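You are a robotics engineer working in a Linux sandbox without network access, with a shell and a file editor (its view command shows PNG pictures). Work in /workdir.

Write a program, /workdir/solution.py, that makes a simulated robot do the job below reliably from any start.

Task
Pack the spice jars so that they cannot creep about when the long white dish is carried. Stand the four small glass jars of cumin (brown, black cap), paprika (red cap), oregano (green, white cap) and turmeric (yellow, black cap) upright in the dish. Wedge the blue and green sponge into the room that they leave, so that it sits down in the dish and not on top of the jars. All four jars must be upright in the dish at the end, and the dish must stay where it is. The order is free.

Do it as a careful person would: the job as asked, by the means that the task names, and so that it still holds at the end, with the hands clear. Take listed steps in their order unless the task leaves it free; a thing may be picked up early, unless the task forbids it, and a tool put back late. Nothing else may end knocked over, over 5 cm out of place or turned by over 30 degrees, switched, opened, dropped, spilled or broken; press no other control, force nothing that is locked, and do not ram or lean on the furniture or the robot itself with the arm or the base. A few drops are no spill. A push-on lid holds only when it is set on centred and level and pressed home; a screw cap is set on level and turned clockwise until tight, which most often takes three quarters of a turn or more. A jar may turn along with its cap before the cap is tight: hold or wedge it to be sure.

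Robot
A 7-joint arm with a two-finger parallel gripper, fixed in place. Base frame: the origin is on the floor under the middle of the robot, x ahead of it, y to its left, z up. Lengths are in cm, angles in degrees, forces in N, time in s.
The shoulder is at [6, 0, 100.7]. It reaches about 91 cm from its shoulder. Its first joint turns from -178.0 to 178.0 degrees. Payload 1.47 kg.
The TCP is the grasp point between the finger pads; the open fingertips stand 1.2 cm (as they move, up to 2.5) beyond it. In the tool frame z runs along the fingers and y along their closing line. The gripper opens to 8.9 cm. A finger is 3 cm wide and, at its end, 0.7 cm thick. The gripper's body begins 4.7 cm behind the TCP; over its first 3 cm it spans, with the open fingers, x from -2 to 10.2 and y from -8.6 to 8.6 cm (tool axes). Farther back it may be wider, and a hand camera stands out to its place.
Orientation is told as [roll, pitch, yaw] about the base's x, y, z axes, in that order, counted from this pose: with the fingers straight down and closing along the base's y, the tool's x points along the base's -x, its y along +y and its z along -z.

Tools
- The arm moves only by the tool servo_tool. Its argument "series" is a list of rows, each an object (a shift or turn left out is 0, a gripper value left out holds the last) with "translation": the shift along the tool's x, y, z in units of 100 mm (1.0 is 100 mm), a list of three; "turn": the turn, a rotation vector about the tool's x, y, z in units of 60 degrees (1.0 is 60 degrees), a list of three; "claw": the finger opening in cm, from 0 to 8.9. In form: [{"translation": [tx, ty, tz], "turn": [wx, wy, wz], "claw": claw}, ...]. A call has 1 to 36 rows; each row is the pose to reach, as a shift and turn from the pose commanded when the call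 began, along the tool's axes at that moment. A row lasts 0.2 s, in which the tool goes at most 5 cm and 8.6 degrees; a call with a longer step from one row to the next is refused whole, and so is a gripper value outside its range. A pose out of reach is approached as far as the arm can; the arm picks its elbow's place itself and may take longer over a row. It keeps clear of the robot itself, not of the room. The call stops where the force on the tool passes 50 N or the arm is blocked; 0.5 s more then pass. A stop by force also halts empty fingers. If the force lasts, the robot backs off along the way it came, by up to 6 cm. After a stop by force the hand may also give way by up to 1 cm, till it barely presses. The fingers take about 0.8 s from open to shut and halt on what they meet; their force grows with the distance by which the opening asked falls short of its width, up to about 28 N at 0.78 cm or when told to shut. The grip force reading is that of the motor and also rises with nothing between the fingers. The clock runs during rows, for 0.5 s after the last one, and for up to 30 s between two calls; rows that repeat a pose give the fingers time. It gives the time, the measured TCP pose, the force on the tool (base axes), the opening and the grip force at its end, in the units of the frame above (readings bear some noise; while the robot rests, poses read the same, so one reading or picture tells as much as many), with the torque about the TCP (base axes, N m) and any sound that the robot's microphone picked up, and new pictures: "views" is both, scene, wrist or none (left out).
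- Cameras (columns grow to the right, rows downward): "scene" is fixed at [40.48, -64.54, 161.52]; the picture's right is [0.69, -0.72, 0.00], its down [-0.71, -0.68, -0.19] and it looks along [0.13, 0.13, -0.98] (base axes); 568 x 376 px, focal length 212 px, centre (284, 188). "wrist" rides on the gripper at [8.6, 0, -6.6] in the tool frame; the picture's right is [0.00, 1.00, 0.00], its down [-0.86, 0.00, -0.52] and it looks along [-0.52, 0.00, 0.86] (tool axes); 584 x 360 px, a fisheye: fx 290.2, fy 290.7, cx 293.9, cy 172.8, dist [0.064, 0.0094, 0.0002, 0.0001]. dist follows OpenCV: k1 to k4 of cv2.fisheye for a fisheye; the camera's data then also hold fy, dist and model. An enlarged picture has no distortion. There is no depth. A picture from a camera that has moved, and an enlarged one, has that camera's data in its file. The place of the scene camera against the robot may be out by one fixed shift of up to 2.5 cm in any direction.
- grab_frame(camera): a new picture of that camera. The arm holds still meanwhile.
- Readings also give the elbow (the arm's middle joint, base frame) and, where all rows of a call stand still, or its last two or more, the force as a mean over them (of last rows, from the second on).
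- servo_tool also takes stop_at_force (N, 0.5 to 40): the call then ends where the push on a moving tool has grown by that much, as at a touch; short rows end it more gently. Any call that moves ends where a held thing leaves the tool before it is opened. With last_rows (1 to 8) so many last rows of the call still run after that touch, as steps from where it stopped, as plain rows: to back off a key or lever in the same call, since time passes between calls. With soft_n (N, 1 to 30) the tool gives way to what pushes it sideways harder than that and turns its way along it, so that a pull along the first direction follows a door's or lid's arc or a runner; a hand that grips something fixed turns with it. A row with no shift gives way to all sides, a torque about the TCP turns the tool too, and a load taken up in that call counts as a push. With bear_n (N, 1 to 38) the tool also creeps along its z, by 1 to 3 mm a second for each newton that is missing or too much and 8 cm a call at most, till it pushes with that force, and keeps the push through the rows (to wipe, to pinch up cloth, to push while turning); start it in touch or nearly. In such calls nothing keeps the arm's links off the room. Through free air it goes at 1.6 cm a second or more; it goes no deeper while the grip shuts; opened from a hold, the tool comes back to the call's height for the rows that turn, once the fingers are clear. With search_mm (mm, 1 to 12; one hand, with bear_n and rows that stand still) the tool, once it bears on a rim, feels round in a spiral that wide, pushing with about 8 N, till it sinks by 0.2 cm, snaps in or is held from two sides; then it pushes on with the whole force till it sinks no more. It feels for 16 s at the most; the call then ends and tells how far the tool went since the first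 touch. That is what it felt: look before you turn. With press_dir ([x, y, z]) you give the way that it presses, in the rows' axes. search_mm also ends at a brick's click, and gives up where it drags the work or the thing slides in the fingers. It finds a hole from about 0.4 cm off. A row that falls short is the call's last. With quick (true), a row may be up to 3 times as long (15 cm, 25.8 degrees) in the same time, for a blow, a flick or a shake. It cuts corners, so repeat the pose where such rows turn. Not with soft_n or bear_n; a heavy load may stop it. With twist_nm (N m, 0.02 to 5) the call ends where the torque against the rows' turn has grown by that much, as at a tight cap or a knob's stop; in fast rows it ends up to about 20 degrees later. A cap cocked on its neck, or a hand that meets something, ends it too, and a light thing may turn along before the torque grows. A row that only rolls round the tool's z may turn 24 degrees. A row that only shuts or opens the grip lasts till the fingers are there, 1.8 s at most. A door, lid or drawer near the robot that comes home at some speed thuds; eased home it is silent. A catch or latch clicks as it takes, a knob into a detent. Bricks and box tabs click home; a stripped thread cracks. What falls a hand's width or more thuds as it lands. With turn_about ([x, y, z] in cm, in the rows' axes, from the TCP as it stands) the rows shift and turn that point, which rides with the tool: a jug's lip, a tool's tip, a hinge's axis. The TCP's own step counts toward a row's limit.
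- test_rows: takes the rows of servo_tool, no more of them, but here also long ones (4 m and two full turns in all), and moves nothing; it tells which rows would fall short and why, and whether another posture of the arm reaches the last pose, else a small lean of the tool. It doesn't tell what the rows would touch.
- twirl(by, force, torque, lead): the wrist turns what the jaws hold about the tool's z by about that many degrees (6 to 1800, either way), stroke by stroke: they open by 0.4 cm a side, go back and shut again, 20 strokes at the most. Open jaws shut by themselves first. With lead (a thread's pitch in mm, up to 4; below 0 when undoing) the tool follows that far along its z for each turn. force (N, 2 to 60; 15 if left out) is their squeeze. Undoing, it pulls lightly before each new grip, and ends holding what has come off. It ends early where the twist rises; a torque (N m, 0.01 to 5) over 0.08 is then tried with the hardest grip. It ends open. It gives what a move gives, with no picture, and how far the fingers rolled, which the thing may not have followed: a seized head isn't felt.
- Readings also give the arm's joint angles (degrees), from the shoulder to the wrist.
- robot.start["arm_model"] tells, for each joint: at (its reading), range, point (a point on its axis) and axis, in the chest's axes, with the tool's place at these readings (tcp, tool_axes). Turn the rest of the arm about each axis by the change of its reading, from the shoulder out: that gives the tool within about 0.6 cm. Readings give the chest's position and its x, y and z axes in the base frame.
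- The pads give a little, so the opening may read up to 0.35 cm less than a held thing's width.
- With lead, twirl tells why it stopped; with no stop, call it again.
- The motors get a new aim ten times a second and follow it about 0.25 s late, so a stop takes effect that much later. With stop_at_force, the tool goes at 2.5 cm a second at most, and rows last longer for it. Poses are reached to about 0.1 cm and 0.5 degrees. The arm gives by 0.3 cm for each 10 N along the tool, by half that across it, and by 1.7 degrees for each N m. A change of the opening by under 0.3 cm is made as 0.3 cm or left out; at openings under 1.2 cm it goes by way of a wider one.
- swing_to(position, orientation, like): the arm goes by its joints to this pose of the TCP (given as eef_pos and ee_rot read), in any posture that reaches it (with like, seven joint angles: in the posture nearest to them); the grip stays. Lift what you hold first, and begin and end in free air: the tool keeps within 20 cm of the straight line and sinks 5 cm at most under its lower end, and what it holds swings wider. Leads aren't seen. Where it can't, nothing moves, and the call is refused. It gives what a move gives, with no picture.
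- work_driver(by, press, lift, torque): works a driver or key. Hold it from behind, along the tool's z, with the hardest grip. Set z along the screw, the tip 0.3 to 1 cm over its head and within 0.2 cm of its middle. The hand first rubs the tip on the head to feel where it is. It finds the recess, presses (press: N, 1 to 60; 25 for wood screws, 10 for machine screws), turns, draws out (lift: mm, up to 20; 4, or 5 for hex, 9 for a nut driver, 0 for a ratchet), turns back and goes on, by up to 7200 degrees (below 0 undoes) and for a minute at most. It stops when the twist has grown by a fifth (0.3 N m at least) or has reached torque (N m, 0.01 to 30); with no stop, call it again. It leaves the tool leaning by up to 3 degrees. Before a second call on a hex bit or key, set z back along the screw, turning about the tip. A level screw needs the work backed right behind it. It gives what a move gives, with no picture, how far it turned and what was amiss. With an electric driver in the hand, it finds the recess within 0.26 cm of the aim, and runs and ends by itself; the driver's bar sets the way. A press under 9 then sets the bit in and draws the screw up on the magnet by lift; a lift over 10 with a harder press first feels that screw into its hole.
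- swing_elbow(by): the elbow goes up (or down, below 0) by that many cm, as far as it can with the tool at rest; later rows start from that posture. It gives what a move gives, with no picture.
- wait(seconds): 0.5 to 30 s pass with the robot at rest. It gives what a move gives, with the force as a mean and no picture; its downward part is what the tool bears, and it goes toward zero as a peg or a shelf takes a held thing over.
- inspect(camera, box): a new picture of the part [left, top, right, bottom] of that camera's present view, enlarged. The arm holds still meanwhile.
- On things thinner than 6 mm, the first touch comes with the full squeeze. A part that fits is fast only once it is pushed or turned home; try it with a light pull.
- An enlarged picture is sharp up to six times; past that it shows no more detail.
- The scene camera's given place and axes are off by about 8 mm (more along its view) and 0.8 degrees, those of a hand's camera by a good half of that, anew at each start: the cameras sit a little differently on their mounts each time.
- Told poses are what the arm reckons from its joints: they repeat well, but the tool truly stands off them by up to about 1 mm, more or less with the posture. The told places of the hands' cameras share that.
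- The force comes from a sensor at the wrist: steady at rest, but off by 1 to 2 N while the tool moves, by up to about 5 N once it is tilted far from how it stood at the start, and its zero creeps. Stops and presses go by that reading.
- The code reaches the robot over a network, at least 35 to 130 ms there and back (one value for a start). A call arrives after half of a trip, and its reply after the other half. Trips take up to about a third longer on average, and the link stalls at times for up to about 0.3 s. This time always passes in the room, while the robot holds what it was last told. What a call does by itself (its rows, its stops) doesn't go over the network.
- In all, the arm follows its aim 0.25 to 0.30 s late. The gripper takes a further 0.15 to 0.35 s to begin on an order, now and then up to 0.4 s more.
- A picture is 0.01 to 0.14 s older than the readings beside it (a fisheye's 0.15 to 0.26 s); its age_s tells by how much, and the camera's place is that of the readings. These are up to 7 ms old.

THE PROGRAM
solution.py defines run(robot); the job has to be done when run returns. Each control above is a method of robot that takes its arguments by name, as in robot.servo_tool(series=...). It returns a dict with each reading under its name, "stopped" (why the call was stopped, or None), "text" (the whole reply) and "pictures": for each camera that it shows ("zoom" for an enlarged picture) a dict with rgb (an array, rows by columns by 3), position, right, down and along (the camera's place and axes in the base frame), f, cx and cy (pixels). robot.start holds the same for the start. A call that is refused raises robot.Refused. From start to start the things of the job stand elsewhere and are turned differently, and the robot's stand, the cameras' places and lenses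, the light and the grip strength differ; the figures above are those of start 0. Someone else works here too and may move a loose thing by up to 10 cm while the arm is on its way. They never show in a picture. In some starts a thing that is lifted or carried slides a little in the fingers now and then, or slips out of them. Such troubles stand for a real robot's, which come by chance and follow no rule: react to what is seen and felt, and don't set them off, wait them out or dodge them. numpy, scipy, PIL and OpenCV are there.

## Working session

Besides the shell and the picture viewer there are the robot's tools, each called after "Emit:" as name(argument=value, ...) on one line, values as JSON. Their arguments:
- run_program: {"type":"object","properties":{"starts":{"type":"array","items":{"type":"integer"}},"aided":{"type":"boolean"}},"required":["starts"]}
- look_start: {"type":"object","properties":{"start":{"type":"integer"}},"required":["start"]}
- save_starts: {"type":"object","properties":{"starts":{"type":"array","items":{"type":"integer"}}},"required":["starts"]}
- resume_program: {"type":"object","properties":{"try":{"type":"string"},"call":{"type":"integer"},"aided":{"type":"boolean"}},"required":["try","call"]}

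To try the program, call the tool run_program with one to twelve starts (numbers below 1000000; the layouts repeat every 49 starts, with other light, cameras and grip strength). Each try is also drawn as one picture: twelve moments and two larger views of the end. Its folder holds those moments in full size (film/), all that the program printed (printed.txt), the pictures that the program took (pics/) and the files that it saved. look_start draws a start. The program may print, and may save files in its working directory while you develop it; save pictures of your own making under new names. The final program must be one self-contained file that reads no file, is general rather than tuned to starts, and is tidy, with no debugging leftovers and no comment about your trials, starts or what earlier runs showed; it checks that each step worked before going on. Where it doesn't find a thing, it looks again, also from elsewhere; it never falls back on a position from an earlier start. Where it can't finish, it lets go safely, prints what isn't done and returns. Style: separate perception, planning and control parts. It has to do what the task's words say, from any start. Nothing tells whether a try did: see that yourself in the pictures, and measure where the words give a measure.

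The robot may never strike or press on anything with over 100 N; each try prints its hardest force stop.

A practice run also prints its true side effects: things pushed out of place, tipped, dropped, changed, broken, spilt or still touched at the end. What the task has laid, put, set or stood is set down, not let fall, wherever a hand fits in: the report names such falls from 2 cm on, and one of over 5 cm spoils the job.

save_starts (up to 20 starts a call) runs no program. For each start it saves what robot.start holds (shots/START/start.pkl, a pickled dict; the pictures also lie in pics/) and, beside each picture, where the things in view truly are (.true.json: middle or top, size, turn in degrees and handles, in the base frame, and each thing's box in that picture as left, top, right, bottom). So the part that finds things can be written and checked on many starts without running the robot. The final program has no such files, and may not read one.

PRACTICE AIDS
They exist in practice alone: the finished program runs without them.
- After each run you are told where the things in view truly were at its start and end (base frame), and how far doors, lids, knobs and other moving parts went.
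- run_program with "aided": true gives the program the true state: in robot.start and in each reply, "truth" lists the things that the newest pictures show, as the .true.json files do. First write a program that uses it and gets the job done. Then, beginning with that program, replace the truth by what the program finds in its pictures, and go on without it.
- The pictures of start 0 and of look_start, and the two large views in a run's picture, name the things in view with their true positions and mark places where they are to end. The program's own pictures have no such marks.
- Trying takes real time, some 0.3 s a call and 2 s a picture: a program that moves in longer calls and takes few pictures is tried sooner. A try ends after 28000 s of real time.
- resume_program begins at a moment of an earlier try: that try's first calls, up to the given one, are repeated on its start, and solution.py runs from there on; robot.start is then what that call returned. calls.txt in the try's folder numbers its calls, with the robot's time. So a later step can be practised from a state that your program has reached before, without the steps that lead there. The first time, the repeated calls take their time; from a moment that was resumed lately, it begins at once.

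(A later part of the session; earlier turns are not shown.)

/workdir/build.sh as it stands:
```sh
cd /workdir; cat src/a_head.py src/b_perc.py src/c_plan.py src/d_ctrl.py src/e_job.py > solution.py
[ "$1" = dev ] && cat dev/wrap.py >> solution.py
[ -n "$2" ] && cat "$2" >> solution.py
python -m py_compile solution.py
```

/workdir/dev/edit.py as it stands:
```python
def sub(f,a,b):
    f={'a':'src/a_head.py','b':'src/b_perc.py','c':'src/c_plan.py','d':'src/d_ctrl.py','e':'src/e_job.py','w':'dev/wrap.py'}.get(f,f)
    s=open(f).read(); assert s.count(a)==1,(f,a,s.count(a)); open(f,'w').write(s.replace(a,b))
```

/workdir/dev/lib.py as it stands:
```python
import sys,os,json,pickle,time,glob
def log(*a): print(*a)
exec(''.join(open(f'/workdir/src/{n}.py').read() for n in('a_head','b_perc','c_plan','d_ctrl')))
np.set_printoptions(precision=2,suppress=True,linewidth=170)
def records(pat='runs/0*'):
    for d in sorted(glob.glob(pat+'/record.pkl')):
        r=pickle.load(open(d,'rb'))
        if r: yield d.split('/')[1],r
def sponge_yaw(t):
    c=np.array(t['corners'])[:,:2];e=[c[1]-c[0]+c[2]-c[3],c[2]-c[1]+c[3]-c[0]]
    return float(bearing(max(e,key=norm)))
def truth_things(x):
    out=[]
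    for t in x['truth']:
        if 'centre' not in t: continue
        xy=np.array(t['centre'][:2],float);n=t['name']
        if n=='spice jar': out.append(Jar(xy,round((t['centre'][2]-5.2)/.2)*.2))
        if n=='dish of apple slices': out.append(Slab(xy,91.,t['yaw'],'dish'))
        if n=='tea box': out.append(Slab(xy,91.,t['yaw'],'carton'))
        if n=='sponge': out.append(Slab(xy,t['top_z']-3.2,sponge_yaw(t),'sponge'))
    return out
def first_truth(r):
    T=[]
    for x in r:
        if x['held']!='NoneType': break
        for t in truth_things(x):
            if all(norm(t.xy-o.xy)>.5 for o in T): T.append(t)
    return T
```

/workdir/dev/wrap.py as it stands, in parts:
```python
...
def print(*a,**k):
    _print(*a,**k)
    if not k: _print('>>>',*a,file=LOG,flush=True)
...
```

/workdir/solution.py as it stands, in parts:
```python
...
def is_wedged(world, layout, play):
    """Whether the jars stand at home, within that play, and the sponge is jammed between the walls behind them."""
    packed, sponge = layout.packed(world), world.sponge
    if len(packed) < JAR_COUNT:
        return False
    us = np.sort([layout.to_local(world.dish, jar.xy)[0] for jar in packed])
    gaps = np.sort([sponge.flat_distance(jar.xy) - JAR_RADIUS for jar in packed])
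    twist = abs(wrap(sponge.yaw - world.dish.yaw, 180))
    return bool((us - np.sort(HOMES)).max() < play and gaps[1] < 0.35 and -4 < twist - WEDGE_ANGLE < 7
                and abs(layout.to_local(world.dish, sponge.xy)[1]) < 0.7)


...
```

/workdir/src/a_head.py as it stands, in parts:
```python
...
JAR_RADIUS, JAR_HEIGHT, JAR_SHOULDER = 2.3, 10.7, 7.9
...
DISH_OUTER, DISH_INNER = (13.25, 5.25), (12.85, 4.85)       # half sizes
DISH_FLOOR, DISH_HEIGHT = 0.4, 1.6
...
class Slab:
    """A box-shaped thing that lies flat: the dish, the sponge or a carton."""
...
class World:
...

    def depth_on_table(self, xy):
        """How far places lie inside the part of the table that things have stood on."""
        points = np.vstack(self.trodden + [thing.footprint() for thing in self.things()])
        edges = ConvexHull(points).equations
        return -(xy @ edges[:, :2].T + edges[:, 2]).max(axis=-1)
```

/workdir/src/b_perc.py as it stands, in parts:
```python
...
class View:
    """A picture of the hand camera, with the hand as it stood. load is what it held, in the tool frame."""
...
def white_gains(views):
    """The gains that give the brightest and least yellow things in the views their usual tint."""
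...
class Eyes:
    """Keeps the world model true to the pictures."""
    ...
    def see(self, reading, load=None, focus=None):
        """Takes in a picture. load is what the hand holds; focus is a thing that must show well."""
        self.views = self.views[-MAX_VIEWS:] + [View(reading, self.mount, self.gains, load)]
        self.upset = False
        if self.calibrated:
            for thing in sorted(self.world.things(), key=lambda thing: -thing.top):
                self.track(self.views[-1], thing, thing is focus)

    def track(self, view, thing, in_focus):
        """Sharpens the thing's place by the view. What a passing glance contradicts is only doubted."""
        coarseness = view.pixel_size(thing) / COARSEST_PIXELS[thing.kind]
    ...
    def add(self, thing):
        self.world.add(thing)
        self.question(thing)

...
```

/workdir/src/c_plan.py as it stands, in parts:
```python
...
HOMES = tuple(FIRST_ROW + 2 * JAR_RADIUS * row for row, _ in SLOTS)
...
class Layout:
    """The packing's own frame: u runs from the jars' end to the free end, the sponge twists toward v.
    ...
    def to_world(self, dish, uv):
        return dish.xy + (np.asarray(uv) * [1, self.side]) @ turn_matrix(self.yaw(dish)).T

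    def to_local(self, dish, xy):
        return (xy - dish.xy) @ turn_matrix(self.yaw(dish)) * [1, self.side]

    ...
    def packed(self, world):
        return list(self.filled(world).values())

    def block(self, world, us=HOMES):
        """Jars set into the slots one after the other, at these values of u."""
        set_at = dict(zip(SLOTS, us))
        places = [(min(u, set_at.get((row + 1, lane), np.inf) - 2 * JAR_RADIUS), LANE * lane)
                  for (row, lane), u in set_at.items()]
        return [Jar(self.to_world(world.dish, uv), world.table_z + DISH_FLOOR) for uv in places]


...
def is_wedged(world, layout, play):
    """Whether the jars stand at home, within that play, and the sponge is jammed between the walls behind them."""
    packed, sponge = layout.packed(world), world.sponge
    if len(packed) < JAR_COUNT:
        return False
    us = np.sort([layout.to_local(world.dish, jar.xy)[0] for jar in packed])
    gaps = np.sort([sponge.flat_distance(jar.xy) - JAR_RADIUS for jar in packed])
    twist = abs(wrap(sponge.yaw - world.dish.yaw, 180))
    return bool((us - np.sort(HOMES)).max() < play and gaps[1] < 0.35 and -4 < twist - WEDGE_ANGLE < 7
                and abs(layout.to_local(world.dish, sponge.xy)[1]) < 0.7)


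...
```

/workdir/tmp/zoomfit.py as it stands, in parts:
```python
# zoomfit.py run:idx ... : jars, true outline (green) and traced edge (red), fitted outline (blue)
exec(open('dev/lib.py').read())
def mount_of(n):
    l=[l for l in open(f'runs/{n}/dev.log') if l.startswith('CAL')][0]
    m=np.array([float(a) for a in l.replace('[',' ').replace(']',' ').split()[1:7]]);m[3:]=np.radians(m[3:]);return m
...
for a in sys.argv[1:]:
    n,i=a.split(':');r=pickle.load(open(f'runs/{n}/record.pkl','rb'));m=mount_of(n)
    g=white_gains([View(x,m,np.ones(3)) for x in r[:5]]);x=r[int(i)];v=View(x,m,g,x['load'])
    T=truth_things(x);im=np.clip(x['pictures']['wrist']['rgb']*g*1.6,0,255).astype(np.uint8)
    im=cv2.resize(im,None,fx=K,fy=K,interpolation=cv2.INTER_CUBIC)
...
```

View /workdir/tmp/m.png

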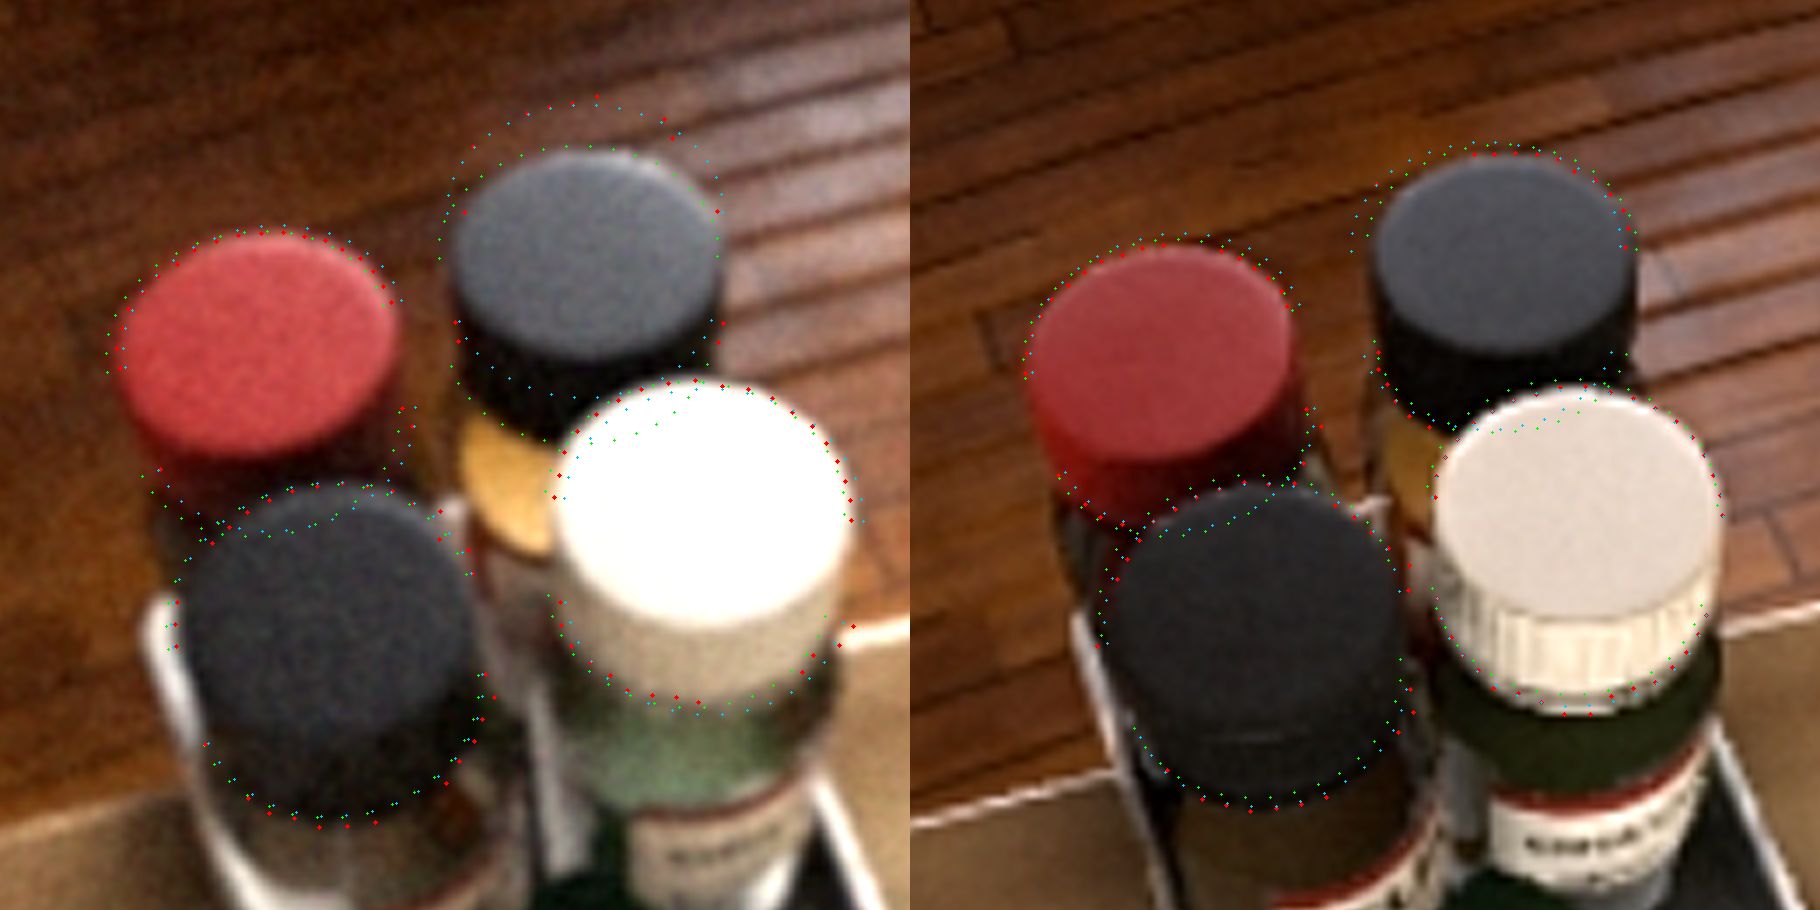

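```bash
cd /workdir && cat > tmp/replay236.py <<'E'
exec(open('dev/lib.py').read())
from PIL import Image
n='026_start236'
l=[l for l in open(f'runs/{n}/dev.log') if l.startswith('CAL')][0]
m=np.array([float(a) for a in l.replace('[',' ').replace(']',' ').split()[1:7]]);m[3:]=np.radians(m[3:])
r=pickle.load(open(f'runs/{n}/record.pkl','rb'))
g=white_gains([View(x,m,np.ones(3)) for x in r[:5]])
e=Eyes();e.mount,e.gains,e.calibrated=m,g,True
w=e.world
w.add(Slab(np.array([78.95,31.65]),91.,44.0,'dish'));w.add(Slab(np.array([78.5,31.3]),91.,75.0,'sponge'))
lay=Layout(224.,1,1.5,limits=(-9.,-9.,-4.,-1.))
for j in lay.block(w): e.add(j)
for k,src in (('159',44),('161',45),('162',46)):
    p=json.load(open(f'runs/025_start236/pics/{k}_wrist.json'));p['rgb']=np.array(Image.open(f'runs/025_start236/pics/{k}_wrist.png').convert('RGB'))
    e.see({**r[src],'pictures':{'wrist':p}})
    print(k,[lay.to_local(w.dish,j.xy).round(2).tolist() for j in w.jars],'packed',len(lay.packed(w)),'unch',len(e.unchecked),is_wedged(w,lay,0.45))
E
python tmp/replay236.py
cat > tmp/ed.py <<'E'
exec(open('dev/edit.py').read())
sub('a','''    def depth_on_table(self, xy):''','''    def confine_jars(self):
        """Draws jars that seem to stand a little way into the dish's wall back to where they can be."""
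        room = np.subtract(DISH_INNER, JAR_RADIUS)
        for jar in self.jars if self.dish else []:
            local = self.dish.to_local(jar.xy)
            if (np.abs(local) < room + 1.3).all():
                jar.xy, jar.base = self.dish.to_world(np.clip(local, -room, room)), self.table_z + DISH_FLOOR

    def depth_on_table(self, xy):''')
sub('b','''                self.track(self.views[-1], thing, thing is focus)
''','''                self.track(self.views[-1], thing, thing is focus)
            if self.world.dish not in self.unchecked:
                self.world.confine_jars()
''')
sub('c','''    us = np.sort([layout.to_local(world.dish, jar.xy)[0] for jar in packed])
''','''    last_u = max(layout.to_local(world.dish, jar.xy)[0] for jar in packed)
''')
sub('c','''    return bool((us - np.sort(HOMES)).max() < play and gaps[1] < 0.35''','''    return bool(last_u - HOMES[-1] < play and gaps[1] < 0.35''')
E
python tmp/ed.py && echo AFTER && python tmp/replay236.py
```

```text
159 [[-10.53, -2.49], [-11.3, 2.73], [-5.97, 2.59], [-5.84, -2.68]] packed 2 unch 0 False
161 [[-10.54, -2.5], [-11.31, 2.72], [-5.99, 2.58], [-5.86, -2.69]] packed 2 unch 0 False
162 [[-10.54, -2.5], [-11.32, 2.73], [-5.99, 2.59], [-5.86, -2.69]] packed 2 unch 0 False
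AFTER
159 [[-10.53, -2.49], [-10.55, 2.55], [-5.97, 2.55], [-5.84, -2.55]] packed 4 unch 0 True
161 [[-10.54, -2.5], [-10.55, 2.54], [-5.99, 2.54], [-5.86, -2.55]] packed 4 unch 0 True
162 [[-10.54, -2.5], [-10.55, 2.54], [-5.99, 2.54], [-5.86, -2.55]] packed 4 unch 0 True
```

```bash
cd /workdir && cat > tmp/ed.py <<'E'
exec(open('dev/edit.py').read())
sub('a','''        for jar in self.jars if self.dish else []:
''','''        for jar in self.jars:
''')
sub('b','''            if self.world.dish not in self.unchecked:
''','''            if self.world.dish is not None and self.world.dish not in self.unchecked:
''')
sub('c','''    """Whether the jars stand at home, within that play, and the sponge is jammed between the walls behind them."""''','''    """Whether the last jars are home, within that play, and the sponge is jammed between the walls behind them."""''')
E
python tmp/ed.py && python tmp/replay236.py && sh build.sh && awk 'length>120' solution.py | wc -l && grep -c -i -E "truth|pickle|dev\.log" solution.py; diff tmp/solution_v2.py solution.py
```

```text
159 [[-10.53, -2.49], [-10.55, 2.55], [-5.97, 2.55], [-5.84, -2.55]] packed 4 unch 0 True
161 [[-10.54, -2.5], [-10.55, 2.54], [-5.99, 2.54], [-5.86, -2.55]] packed 4 unch 0 True
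162 [[-10.54, -2.5], [-10.55, 2.54], [-5.99, 2.54], [-5.86, -2.55]] packed 4 unch 0 True
0
0
248a249,256
>     def confine_jars(self):
>         """Draws jars that seem to stand a little way into the dish's wall back to where they can be."""
>         room = np.subtract(DISH_INNER, JAR_RADIUS)
>         for jar in self.jars:
>             local = self.dish.to_local(jar.xy)
>             if (np.abs(local) < room + 1.3).all():
>                 jar.xy, jar.base = self.dish.to_world(np.clip(local, -room, room)), self.table_z + DISH_FLOOR
> 
637a646,647
>             if self.world.dish is not None and self.world.dish not in self.unchecked:
>                 self.world.confine_jars()
1183c1193
<     """Whether the jars stand at home, within that play, and the sponge is jammed between the walls behind them."""
---
>     """Whether the last jars are home, within that play, and the sponge is jammed between the walls behind them."""
1187c1197
<     us = np.sort([layout.to_local(world.dish, jar.xy)[0] for jar in packed])
---
>     last_u = max(layout.to_local(world.dish, jar.xy)[0] for jar in packed)
1190c1200
<     return bool((us - np.sort(HOMES)).max() < play and gaps[1] < 0.35 and -4 < twist - WEDGE_ANGLE < 7
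---
>     return bool(last_u - HOMES[-1] < play and gaps[1] < 0.35 and -4 < twist - WEDGE_ANGLE < 7
```

Emit:
run_program(starts=[334,332,335,328,294,295,296,297,299,300,301,302])

```text
start 334: the program ran to its end; ended at 286 s after 127 calls; force stops 0; side effects: none; picture: runs/027_start334/film.png
truly, at the start (base frame, cm): spice jar middle [55.1, 63.0, 96.2], turned 131.0 degrees; slice dish top [78.8, 31.6, 91.4], turned -136.0 degrees; spice jar middle [80.7, 18.0, 96.2], turned -45.0 degrees; spice jar middle [47.4, 44.8, 96.2], turned 43.0 degrees; spice jar middle [70.3, 11.1, 96.2], turned -42.0 degrees; sponge middle [56.5, 17.9, 92.6]; dish of apple slices middle [78.8, 31.6, 91.8], turned -136.0 degrees; lid middle [47.4, 44.8, 100.8], turned 43.0 degrees; lid middle [55.1, 63.0, 100.8], turned 131.0 degrees; lid middle [70.3, 11.1, 100.8], turned -42.0 degrees
truly, at the end (base frame, cm): spice jar middle [84.7, 40.3, 96.6], turned 126.0 degrees; slice dish top [78.9, 31.5, 91.4], turned -136.0 degrees; spice jar middle [88.2, 37.0, 96.6], turned -31.0 degrees; spice jar middle [81.2, 37.3, 96.6], turned 8.0 degrees; spice jar middle [84.6, 34.3, 96.6], turned -26.0 degrees; sponge middle [78.2, 30.8, 93.0]; dish of apple slices middle [78.9, 31.5, 91.8], turned -136.0 degrees; lid middle [81.2, 37.3, 101.2], turned 8.0 degrees; lid middle [84.6, 34.3, 101.2], turned -26.0 degrees; lid middle [84.7, 40.3, 101.2], turned 126.0 degrees; lid middle [88.2, 37.0, 101.2], turned -31.0 degrees; tea box middle [86.9, 2.4, 94.8], turned -45.0 degrees
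Done: the four jars stand in the dish and the sponge is wedged in behind them.

start 332: the program ran to its end; ended at 275 s after 123 calls; force stops 0; side effects: none; picture: runs/027_start332/film.png
truly, at the start (base frame, cm): spice jar middle [77.0, -5.7, 96.2], turned -90.0 degrees; slice dish top [76.8, -30.4, 91.4], turned 117.0 degrees; spice jar middle [72.4, -49.4, 96.2], turned -90.0 degrees; spice jar middle [59.0, -12.2, 96.2], turned -7.0 degrees; spice jar middle [49.6, -46.2, 96.2], turned 173.0 degrees; sponge middle [58.7, -35.1, 92.6]; dish of apple slices middle [76.8, -30.4, 91.8], turned 117.0 degrees; lid middle [59.0, -12.2, 100.8], turned -7.0 degrees; lid middle [77.0, -5.7, 100.8], turned -90.0 degrees
truly, at the end (base frame, cm): spice jar middle [80.0, -40.7, 96.6], turned -100.0 degrees; slice dish top [77.0, -30.4, 91.4], turned 118.0 degrees; spice jar middle [84.2, -38.5, 96.6], turned -80.0 degrees; spice jar middle [82.1, -34.4, 96.6], turned -12.0 degrees; spice jar middle [77.6, -36.7, 96.6], turned 163.0 degrees; sponge middle [76.7, -29.8, 93.0]; dish of apple slices middle [77.0, -30.4, 91.8], turned 118.0 degrees; lid middle [77.6, -36.7, 101.2], turned 163.0 degrees; lid middle [82.1, -34.4, 101.2], turned -12.0 degrees; lid middle [80.0, -40.7, 101.2], turned -100.0 degrees; lid middle [84.2, -38.5, 101.2], turned -80.0 degrees
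Done: the four jars stand in the dish and the sponge is wedged in behind them.

start 335: the program ran to its end; ended at 303 s after 143 calls; force stops 0; side effects: none; picture: runs/027_start335/film.png
truly, at the start (base frame, cm): spice jar middle [68.7, 20.4, 96.2], turned -88.0 degrees; slice dish top [65.4, -15.8, 91.4], turned -26.0 degrees; spice jar middle [59.9, -34.4, 96.2], turned -90.0 degrees; spice jar middle [46.0, 17.1, 96.2], turned 94.0 degrees; spice jar middle [38.1, -25.5, 96.2], turned -176.0 degrees; sponge middle [45.7, 1.6, 92.6]; dish of apple slices middle [65.4, -15.8, 91.8], turned -26.0 degrees; lid middle [38.1, -25.5, 100.8], turned -176.0 degrees; lid middle [46.0, 17.1, 100.8], turned 94.0 degrees; lid middle [59.9, -34.4, 100.8], turned -90.0 degrees; lid middle [68.7, 20.4, 100.8], turned -88.0 degrees
truly, at the end (base frame, cm): spice jar middle [56.8, -9.2, 96.6], turned -115.0 degrees; slice dish top [65.2, -15.9, 91.4], turned -25.0 degrees; spice jar middle [54.6, -13.7, 96.6], turned -157.0 degrees; spice jar middle [58.9, -15.6, 96.6], turned 46.0 degrees; spice jar middle [61.1, -11.2, 96.6], turned -118.0 degrees; sponge middle [66.0, -16.3, 93.0]; dish of apple slices middle [65.2, -15.9, 91.8], turned -25.0 degrees; lid middle [58.9, -15.6, 101.2], turned 46.0 degrees; lid middle [61.1, -11.2, 101.2], turned -118.0 degrees; lid middle [54.6, -13.7, 101.2], turned -157.0 degrees; lid middle [56.8, -9.2, 101.2], turned -115.0 degrees; tea box middle [53.2, -49.8, 94.8], turned -90.0 degrees
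Done: the four jars stand in the dish and the sponge is wedged in behind them.

start 328: the program ran to its end; ended at 294 s after 133 calls; force stops 0; side effects: none; picture: runs/027_start328/film.png
truly, at the start (base frame, cm): spice jar middle [35.9, 53.6, 96.2], turned -45.0 degrees; slice dish top [52.7, 43.2, 91.4], turned 40.0 degrees; spice jar middle [53.9, 25.9, 96.2], turned -131.0 degrees; spice jar middle [20.3, 45.2, 96.2], turned 129.0 degrees; spice jar middle [46.8, 13.9, 96.2], turned 42.0 degrees; sponge middle [33.3, 20.4, 92.6]; dish of apple slices middle [52.7, 43.2, 91.8], turned 40.0 degrees; lid middle [46.8, 13.9, 100.8], turned 42.0 degrees; lid middle [20.3, 45.2, 100.8], turned 129.0 degrees; lid middle [53.9, 25.9, 100.8], turned -131.0 degrees; lid middle [35.9, 53.6, 100.8], turned -45.0 degrees
truly, at the end (base frame, cm): spice jar middle [46.3, 34.5, 96.6], turned -65.0 degrees; slice dish top [52.7, 43.2, 91.4], turned 40.0 degrees; spice jar middle [43.2, 38.2, 96.6], turned -44.0 degrees; spice jar middle [46.6, 41.3, 96.6], turned 97.0 degrees; spice jar middle [50.0, 37.6, 96.6], turned 24.0 degrees; sponge middle [53.4, 43.8, 93.0]; dish of apple slices middle [52.7, 43.2, 91.8], turned 40.0 degrees; lid middle [50.0, 37.6, 101.2], turned 24.0 degrees; lid middle [46.6, 41.3, 101.2], turned 97.0 degrees; lid middle [46.3, 34.5, 101.2], turned -65.0 degrees; lid middle [43.2, 38.2, 101.2], turned -44.0 degrees
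Done: the four jars stand in the dish and the sponge is wedged in behind them.

start 294: the program ran to its end; ended at 303 s after 154 calls; force stops 0; side effects: none; picture: runs/027_start294/film.png
truly, at the start (base frame, cm): spice jar middle [61.4, -43.1, 96.2], turned -127.0 degrees; slice dish top [38.6, -52.3, 91.4], turned 68.0 degrees; spice jar middle [13.7, -68.2, 96.2], turned -44.0 degrees; spice jar middle [44.7, -29.2, 96.2], turned -135.0 degrees; spice jar middle [7.4, -56.3, 96.2], turned 51.0 degrees; sponge middle [16.8, -45.6, 92.6]; dish of apple slices middle [38.6, -52.3, 91.8], turned 68.0 degrees; lid middle [44.7, -29.2, 100.8], turned -135.0 degrees; lid middle [61.4, -43.1, 100.8], turned -127.0 degrees; lid middle [7.4, -56.3, 100.8], turned 51.0 degrees
truly, at the end (base frame, cm): spice jar middle [44.8, -43.7, 96.6], turned -137.0 degrees; slice dish top [38.6, -52.3, 91.4], turned 68.0 degrees; spice jar middle [40.2, -41.6, 96.6], turned 64.0 degrees; spice jar middle [43.1, -48.0, 96.6], turned -170.0 degrees; spice jar middle [39.0, -46.0, 96.6], turned 35.0 degrees; sponge middle [38.2, -53.2, 93.0]; dish of apple slices middle [38.6, -52.3, 91.8], turned 68.0 degrees; lid middle [39.0, -46.0, 101.2], turned 35.0 degrees; lid middle [43.1, -48.0, 101.2], turned -170.0 degrees; lid middle [40.2, -41.6, 101.2], turned 64.0 degrees; lid middle [44.8, -43.7, 101.2], turned -137.0 degrees
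Moving the jar: it slipped; trying anew.
Done: the four jars stand in the dish and the sponge is wedged in behind them.

start 295: the program ran to its end; ended at 302 s after 157 calls; force stops 0; side effects: none; picture: runs/027_start295/film.png
truly, at the start (base frame, cm): spice jar middle [42.3, 56.0, 96.2], turned -135.0 degrees; slice dish top [59.9, 30.8, 91.4], turned 80.0 degrees; spice jar middle [66.3, 7.7, 96.2], turned 138.0 degrees; spice jar middle [34.2, 35.5, 96.2], turned -45.0 degrees; spice jar middle [53.5, 10.6, 96.2], turned -132.0 degrees; sponge middle [37.0, 21.9, 92.6]; dish of apple slices middle [59.9, 30.8, 91.8], turned 80.0 degrees; lid middle [34.2, 35.5, 100.8], turned -45.0 degrees; lid middle [42.3, 56.0, 100.8], turned -135.0 degrees
truly, at the end (base frame, cm): spice jar middle [60.5, 20.2, 96.6], turned -172.0 degrees; slice dish top [59.9, 30.8, 91.4], turned 80.0 degrees; spice jar middle [55.7, 20.9, 96.6], turned 113.0 degrees; spice jar middle [61.4, 24.6, 96.6], turned -72.0 degrees; spice jar middle [56.4, 25.5, 96.6], turned -63.0 degrees; sponge middle [60.0, 31.6, 93.0]; dish of apple slices middle [59.9, 30.8, 91.8], turned 80.0 degrees; lid middle [56.4, 25.5, 101.2], turned -63.0 degrees; lid middle [61.4, 24.6, 101.2], turned -72.0 degrees; lid middle [55.7, 20.9, 101.2], turned 113.0 degrees; lid middle [60.5, 20.2, 101.2], turned -172.0 degrees; tea box middle [79.7, -4.8, 94.8], turned -45.0 degrees
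Moving the jar: it slipped; trying anew.
Done: the four jars stand in the dish and the sponge is wedged in behind them.

start 296: the program ran to its end; ended at 304 s after 137 calls; force stops 0; side effects: none; picture: runs/027_start296/film.png
truly, at the start (base frame, cm): spice jar middle [64.7, 44.9, 96.2], turned -136.0 degrees; slice dish top [74.6, 29.9, 91.4], turned 50.0 degrees; spice jar middle [83.6, 12.3, 96.2], turned 43.0 degrees; spice jar middle [45.4, 47.7, 96.2], turned 49.0 degrees; spice jar middle [74.0, 0.5, 96.2], turned 48.0 degrees; sponge middle [62.4, 10.2, 92.6]; dish of apple slices middle [74.6, 29.9, 91.8], turned 50.0 degrees; lid middle [74.0, 0.5, 100.8], turned 48.0 degrees
truly, at the end (base frame, cm): spice jar middle [79.6, 39.9, 96.6], turned -147.0 degrees; slice dish top [74.7, 30.2, 91.4], turned 50.0 degrees; spice jar middle [83.4, 36.7, 96.6], turned 60.0 degrees; spice jar middle [80.6, 33.1, 96.6], turned 24.0 degrees; spice jar middle [76.6, 36.4, 96.6], turned 87.0 degrees; sponge middle [74.3, 29.8, 93.0]; dish of apple slices middle [74.7, 30.2, 91.8], turned 50.0 degrees; lid middle [76.6, 36.4, 101.2], turned 87.0 degrees; lid middle [80.6, 33.1, 101.2], turned 24.0 degrees; lid middle [79.6, 39.9, 101.2], turned -147.0 degrees; lid middle [83.4, 36.7, 101.2], turned 60.0 degrees
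Moving the jar: it slipped; trying anew.
Moving the jar: it slipped; trying anew.
Done: the four jars stand in the dish and the sponge is wedged in behind them.

start 297: the program ran to its end; ended at 284 s after 131 calls; force stops 0; side effects: none; picture: runs/027_start297/film.png
truly, at the start (base frame, cm): spice jar middle [62.6, 4.4, 96.2], turned -174.0 degrees; slice dish top [63.3, -16.7, 91.4], turned 63.0 degrees; spice jar middle [51.3, -40.8, 96.2], turned 83.0 degrees; spice jar middle [45.8, 9.8, 96.2], turned -2.0 degrees; spice jar middle [37.4, -35.0, 96.2], turned 89.0 degrees; sponge middle [46.2, -21.7, 92.6]; dish of apple slices middle [63.3, -16.7, 91.8], turned 63.0 degrees; lid middle [45.8, 9.8, 100.8], turned -2.0 degrees; lid middle [62.6, 4.4, 100.8], turned -174.0 degrees; lid middle [37.4, -35.0, 100.8], turned 89.0 degrees
truly, at the end (base frame, cm): spice jar middle [60.6, -27.3, 96.6], turned 165.0 degrees; slice dish top [63.3, -16.8, 91.4], turned 63.0 degrees; spice jar middle [56.2, -25.0, 96.6], turned 98.0 degrees; spice jar middle [58.3, -20.9, 96.6], turned -87.0 degrees; spice jar middle [62.8, -23.3, 96.6], turned -170.0 degrees; sponge middle [63.6, -16.3, 93.0]; dish of apple slices middle [63.3, -16.8, 91.8], turned 63.0 degrees; lid middle [58.3, -20.9, 101.2], turned -87.0 degrees; lid middle [62.8, -23.3, 101.2], turned -170.0 degrees; lid middle [56.2, -25.0, 101.2], turned 98.0 degrees; lid middle [60.6, -27.3, 101.2], turned 165.0 degrees; tea box middle [53.1, -54.8, 94.8], turned -90.0 degrees
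Done: the four jars stand in the dish and the sponge is wedged in behind them.

start 299: the program ran to its end; ended at 288 s after 156 calls; force stops 0; side effects: none; picture: runs/027_start299/film.png
truly, at the start (base frame, cm): spice jar middle [52.3, 49.4, 96.2], turned -131.0 degrees; slice dish top [61.2, 29.9, 91.4], turned 129.0 degrees; spice jar middle [85.8, 12.6, 96.2], turned 134.0 degrees; spice jar middle [37.6, 43.7, 96.2], turned 137.0 degrees; spice jar middle [66.9, 10.6, 96.2], turned 129.0 degrees; sponge middle [50.3, 19.8, 92.6]; dish of apple slices middle [61.2, 29.9, 91.8], turned 129.0 degrees; lid middle [66.9, 10.6, 100.8], turned 129.0 degrees; lid middle [37.6, 43.7, 100.8], turned 137.0 degrees
truly, at the end (base frame, cm): spice jar middle [52.8, 36.6, 96.6], turned -121.0 degrees; slice dish top [61.2, 30.0, 91.4], turned 129.0 degrees; spice jar middle [56.6, 39.8, 96.6], turned 164.0 degrees; spice jar middle [59.5, 36.2, 96.6], turned 72.0 degrees; spice jar middle [55.7, 33.1, 96.6], turned 55.0 degrees; sponge middle [61.8, 29.4, 93.0]; dish of apple slices middle [61.2, 30.0, 91.8], turned 129.0 degrees; lid middle [55.7, 33.1, 101.2], turned 55.0 degrees; lid middle [59.5, 36.2, 101.2], turned 72.0 degrees; lid middle [52.8, 36.6, 101.2], turned -121.0 degrees; lid middle [56.6, 39.8, 101.2], turned 164.0 degrees
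Done: the four jars stand in the dish and the sponge is wedged in behind them.

start 300: the program ran to its end; ended at 257 s after 127 calls; force stops 0; side effects: none; picture: runs/027_start300/film.png
truly, at the start (base frame, cm): spice jar middle [43.5, 44.8, 96.2], turned -48.0 degrees; slice dish top [48.4, 21.7, 91.4], turned -129.0 degrees; spice jar middle [76.3, 4.9, 96.2], turned -143.0 degrees; spice jar middle [41.8, 30.3, 96.2], turned 133.0 degrees; spice jar middle [67.7, 0.0, 96.2], turned -45.0 degrees; sponge middle [54.7, 7.1, 92.6]; dish of apple slices middle [48.4, 21.7, 91.8], turned -129.0 degrees; lid middle [41.8, 30.3, 100.8], turned 133.0 degrees; lid middle [43.5, 44.8, 100.8], turned -48.0 degrees; lid middle [67.7, 0.0, 100.8], turned -45.0 degrees
truly, at the end (base frame, cm): spice jar middle [46.4, 15.7, 96.6], turned -57.0 degrees; slice dish top [48.3, 21.7, 91.4], turned -129.0 degrees; spice jar middle [39.8, 15.2, 96.6], turned -118.0 degrees; spice jar middle [42.7, 18.9, 96.6], turned -176.0 degrees; spice jar middle [43.7, 11.9, 96.6], turned -67.0 degrees; sponge middle [48.8, 22.4, 93.0]; dish of apple slices middle [48.3, 21.7, 91.8], turned -129.0 degrees; lid middle [46.4, 15.7, 101.2], turned -57.0 degrees; lid middle [42.7, 18.9, 101.2], turned -176.0 degrees; lid middle [43.7, 11.9, 101.2], turned -67.0 degrees; lid middle [39.8, 15.2, 101.2], turned -118.0 degrees
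Done: the four jars stand in the dish and the sponge is wedged in behind them.

start 301: the program ran to its end; ended at 276 s after 142 calls; force stops 0; side effects: none; picture: runs/027_start301/film.png
truly, at the start (base frame, cm): spice jar middle [27.8, 40.6, 96.2], turned -127.0 degrees; slice dish top [50.6, 19.7, 91.4], turned 158.0 degrees; spice jar middle [61.5, -1.3, 96.2], turned -45.0 degrees; spice jar middle [22.1, 23.5, 96.2], turned -45.0 degrees; spice jar middle [54.0, -11.4, 96.2], turned 49.0 degrees; sponge middle [32.8, 12.4, 92.6]; dish of apple slices middle [50.6, 19.7, 91.8], turned 158.0 degrees; lid middle [54.0, -11.4, 100.8], turned 49.0 degrees; lid middle [61.5, -1.3, 100.8], turned -45.0 degrees; lid middle [22.1, 23.5, 100.8], turned -45.0 degrees; tea box middle [67.7, -16.9, 94.8], turned -45.0 degrees
truly, at the end (base frame, cm): spice jar middle [57.1, 19.9, 96.6], turned 149.0 degrees; slice dish top [50.6, 19.7, 91.4], turned 158.0 degrees; spice jar middle [59.4, 13.5, 96.6], turned -29.0 degrees; spice jar middle [55.1, 15.2, 96.6], turned -80.0 degrees; spice jar middle [61.4, 18.1, 96.6], turned 140.0 degrees; sponge middle [50.0, 20.0, 93.0]; dish of apple slices middle [50.6, 19.7, 91.8], turned 158.0 degrees; lid middle [55.1, 15.2, 101.2], turned -80.0 degrees; lid middle [57.1, 19.9, 101.2], turned 149.0 degrees; lid middle [59.4, 13.5, 101.2], turned -29.0 degrees; lid middle [61.4, 18.1, 101.2], turned 140.0 degrees; tea box middle [67.7, -16.9, 94.8], turned -45.0 degrees
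Done: the four jars stand in the dish and the sponge is wedged in behind them.

start 302: the program ran to its end; ended at 271 s after 127 calls; force stops 0; side effects: none; picture: runs/027_start302/film.png
truly, at the start (base frame, cm): spice jar middle [32.4, 54.8, 96.2], turned -137.0 degrees; slice dish top [48.0, 32.1, 91.4], turned 41.0 degrees; spice jar middle [63.3, 12.8, 96.2], turned 43.0 degrees; spice jar middle [22.8, 36.8, 96.2], turned -139.0 degrees; spice jar middle [44.2, 1.2, 96.2], turned -42.0 degrees; sponge middle [22.8, 24.4, 92.6]; dish of apple slices middle [48.0, 32.1, 91.8], turned 41.0 degrees; lid middle [44.2, 1.2, 100.8], turned -42.0 degrees; lid middle [63.3, 12.8, 100.8], turned 43.0 degrees; tea box middle [66.8, -0.2, 94.8], turned -45.0 degrees
truly, at the end (base frame, cm): spice jar middle [38.3, 27.1, 96.6], turned -161.0 degrees; slice dish top [47.9, 32.1, 91.4], turned 41.0 degrees; spice jar middle [41.6, 23.3, 96.6], turned -21.0 degrees; spice jar middle [45.0, 26.4, 96.6], turned -169.0 degrees; spice jar middle [41.8, 30.2, 96.6], turned 42.0 degrees; sponge middle [48.4, 32.6, 93.0]; dish of apple slices middle [47.9, 32.1, 91.8], turned 41.0 degrees; lid middle [45.0, 26.4, 101.2], turned -169.0 degrees; lid middle [41.8, 30.2, 101.2], turned 42.0 degrees; lid middle [41.6, 23.3, 101.2], turned -21.0 degrees; lid middle [38.3, 27.1, 101.2], turned -161.0 degrees; tea box middle [66.8, -0.2, 94.8], turned -45.0 degrees
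Done: the four jars stand in the dish and the sponge is wedged in behind them.
```

```bash
cd /workdir && cmp solution.py runs/027_start302/solution.py && cat > tmp/ends.py <<'E'
import sys,glob,cv2,numpy as np
fs=[sorted(glob.glob(d+'/pics/*_wrist.png'))[-3] for d in sorted(glob.glob('runs/'+sys.argv[1]+'*'))]
ims=[]
for f in fs:
    i=cv2.resize(cv2.imread(f),(438,270),interpolation=cv2.INTER_AREA);cv2.putText(i,f.split('/')[1],(3,14),0,.5,(0,255,255),1);ims.append(i)
while len(ims)%4: ims.append(0*ims[0])
cv2.imwrite('tmp/m.png',np.vstack([np.hstack(ims[k:k+4]) for k in range(0,len(ims),4)]))
E
python tmp/ends.py 027
cat > tmp/meas.py <<'E'
import numpy as np
D={334:((78.9,31.5,-136),[(84.7,40.3),(88.2,37.0),(81.2,37.3),(84.6,34.3)],(78.2,30.8)),
332:((77.0,-30.4,118),[(80,-40.7),(84.2,-38.5),(82.1,-34.4),(77.6,-36.7)],(76.7,-29.8)),
335:((65.2,-15.9,-25),[(56.8,-9.2),(54.6,-13.7),(58.9,-15.6),(61.1,-11.2)],(66,-16.3)),
328:((52.7,43.2,40),[(46.3,34.5),(43.2,38.2),(46.6,41.3),(50,37.6)],(53.4,43.8)),
294:((38.6,-52.3,68),[(44.8,-43.7),(40.2,-41.6),(43.1,-48),(39,-46)],(38.2,-53.2)),
295:((59.9,30.8,80),[(60.5,20.2),(55.7,20.9),(61.4,24.6),(56.4,25.5)],(60,31.6)),
296:((74.7,30.2,50),[(79.6,39.9),(83.4,36.7),(80.6,33.1),(76.6,36.4)],(74.3,29.8)),
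297:((63.3,-16.8,63),[(60.6,-27.3),(56.2,-25),(58.3,-20.9),(62.8,-23.3)],(63.6,-16.3)),
299:((61.2,30,129),[(52.8,36.6),(56.6,39.8),(59.5,36.2),(55.7,33.1)],(61.8,29.4)),
300:((48.3,21.7,-129),[(46.4,15.7),(39.8,15.2),(42.7,18.9),(43.7,11.9)],(48.8,22.4)),
301:((50.6,19.7,158),[(57.1,19.9),(59.4,13.5),(55.1,15.2),(61.4,18.1)],(50,20)),
302:((47.9,32.1,41),[(38.3,27.1),(41.6,23.3),(45,26.4),(41.8,30.2)],(48.4,32.6))}
for k,(d,J,s) in D.items():
    a=np.radians(d[2]);R=np.array([[np.cos(a),-np.sin(a)],[np.sin(a),np.cos(a)]])
    L=(np.array(J)-d[:2])@R;S=(np.array(s)-d[:2])@R
    g=-np.sign(L[:,0].mean());print(k,'play of last row',round((g*L[:,0]).max()+12.85-3*2.3,2),'sponge u,v',(S*[g,1]).round(2))
E
python tmp/meas.py
```

```text
334 play of last row 0.27 sponge u,v [0.99 0.02]
332 play of last row 0.11 sponge u,v [ 0.67 -0.02]
335 play of last row 0.25 sponge u,v [ 0.89 -0.02]
328 play of last row 0.28 sponge u,v [0.92 0.01]
294 play of last row 0.28 sponge u,v [0.98 0.03]
295 play of last row 0.12 sponge u,v [0.81 0.04]
296 play of last row -0.02 sponge u,v [0.56 0.05]
297 play of last row 0.03 sponge u,v [ 0.58 -0.04]
299 play of last row 0.08 sponge u,v [ 0.84 -0.09]
300 play of last row 0.25 sponge u,v [ 0.86 -0.05]
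301 play of last row 0.09 sponge u,v [ 0.67 -0.05]
302 play of last row 0.1 sponge u,v [0.71 0.05]
```

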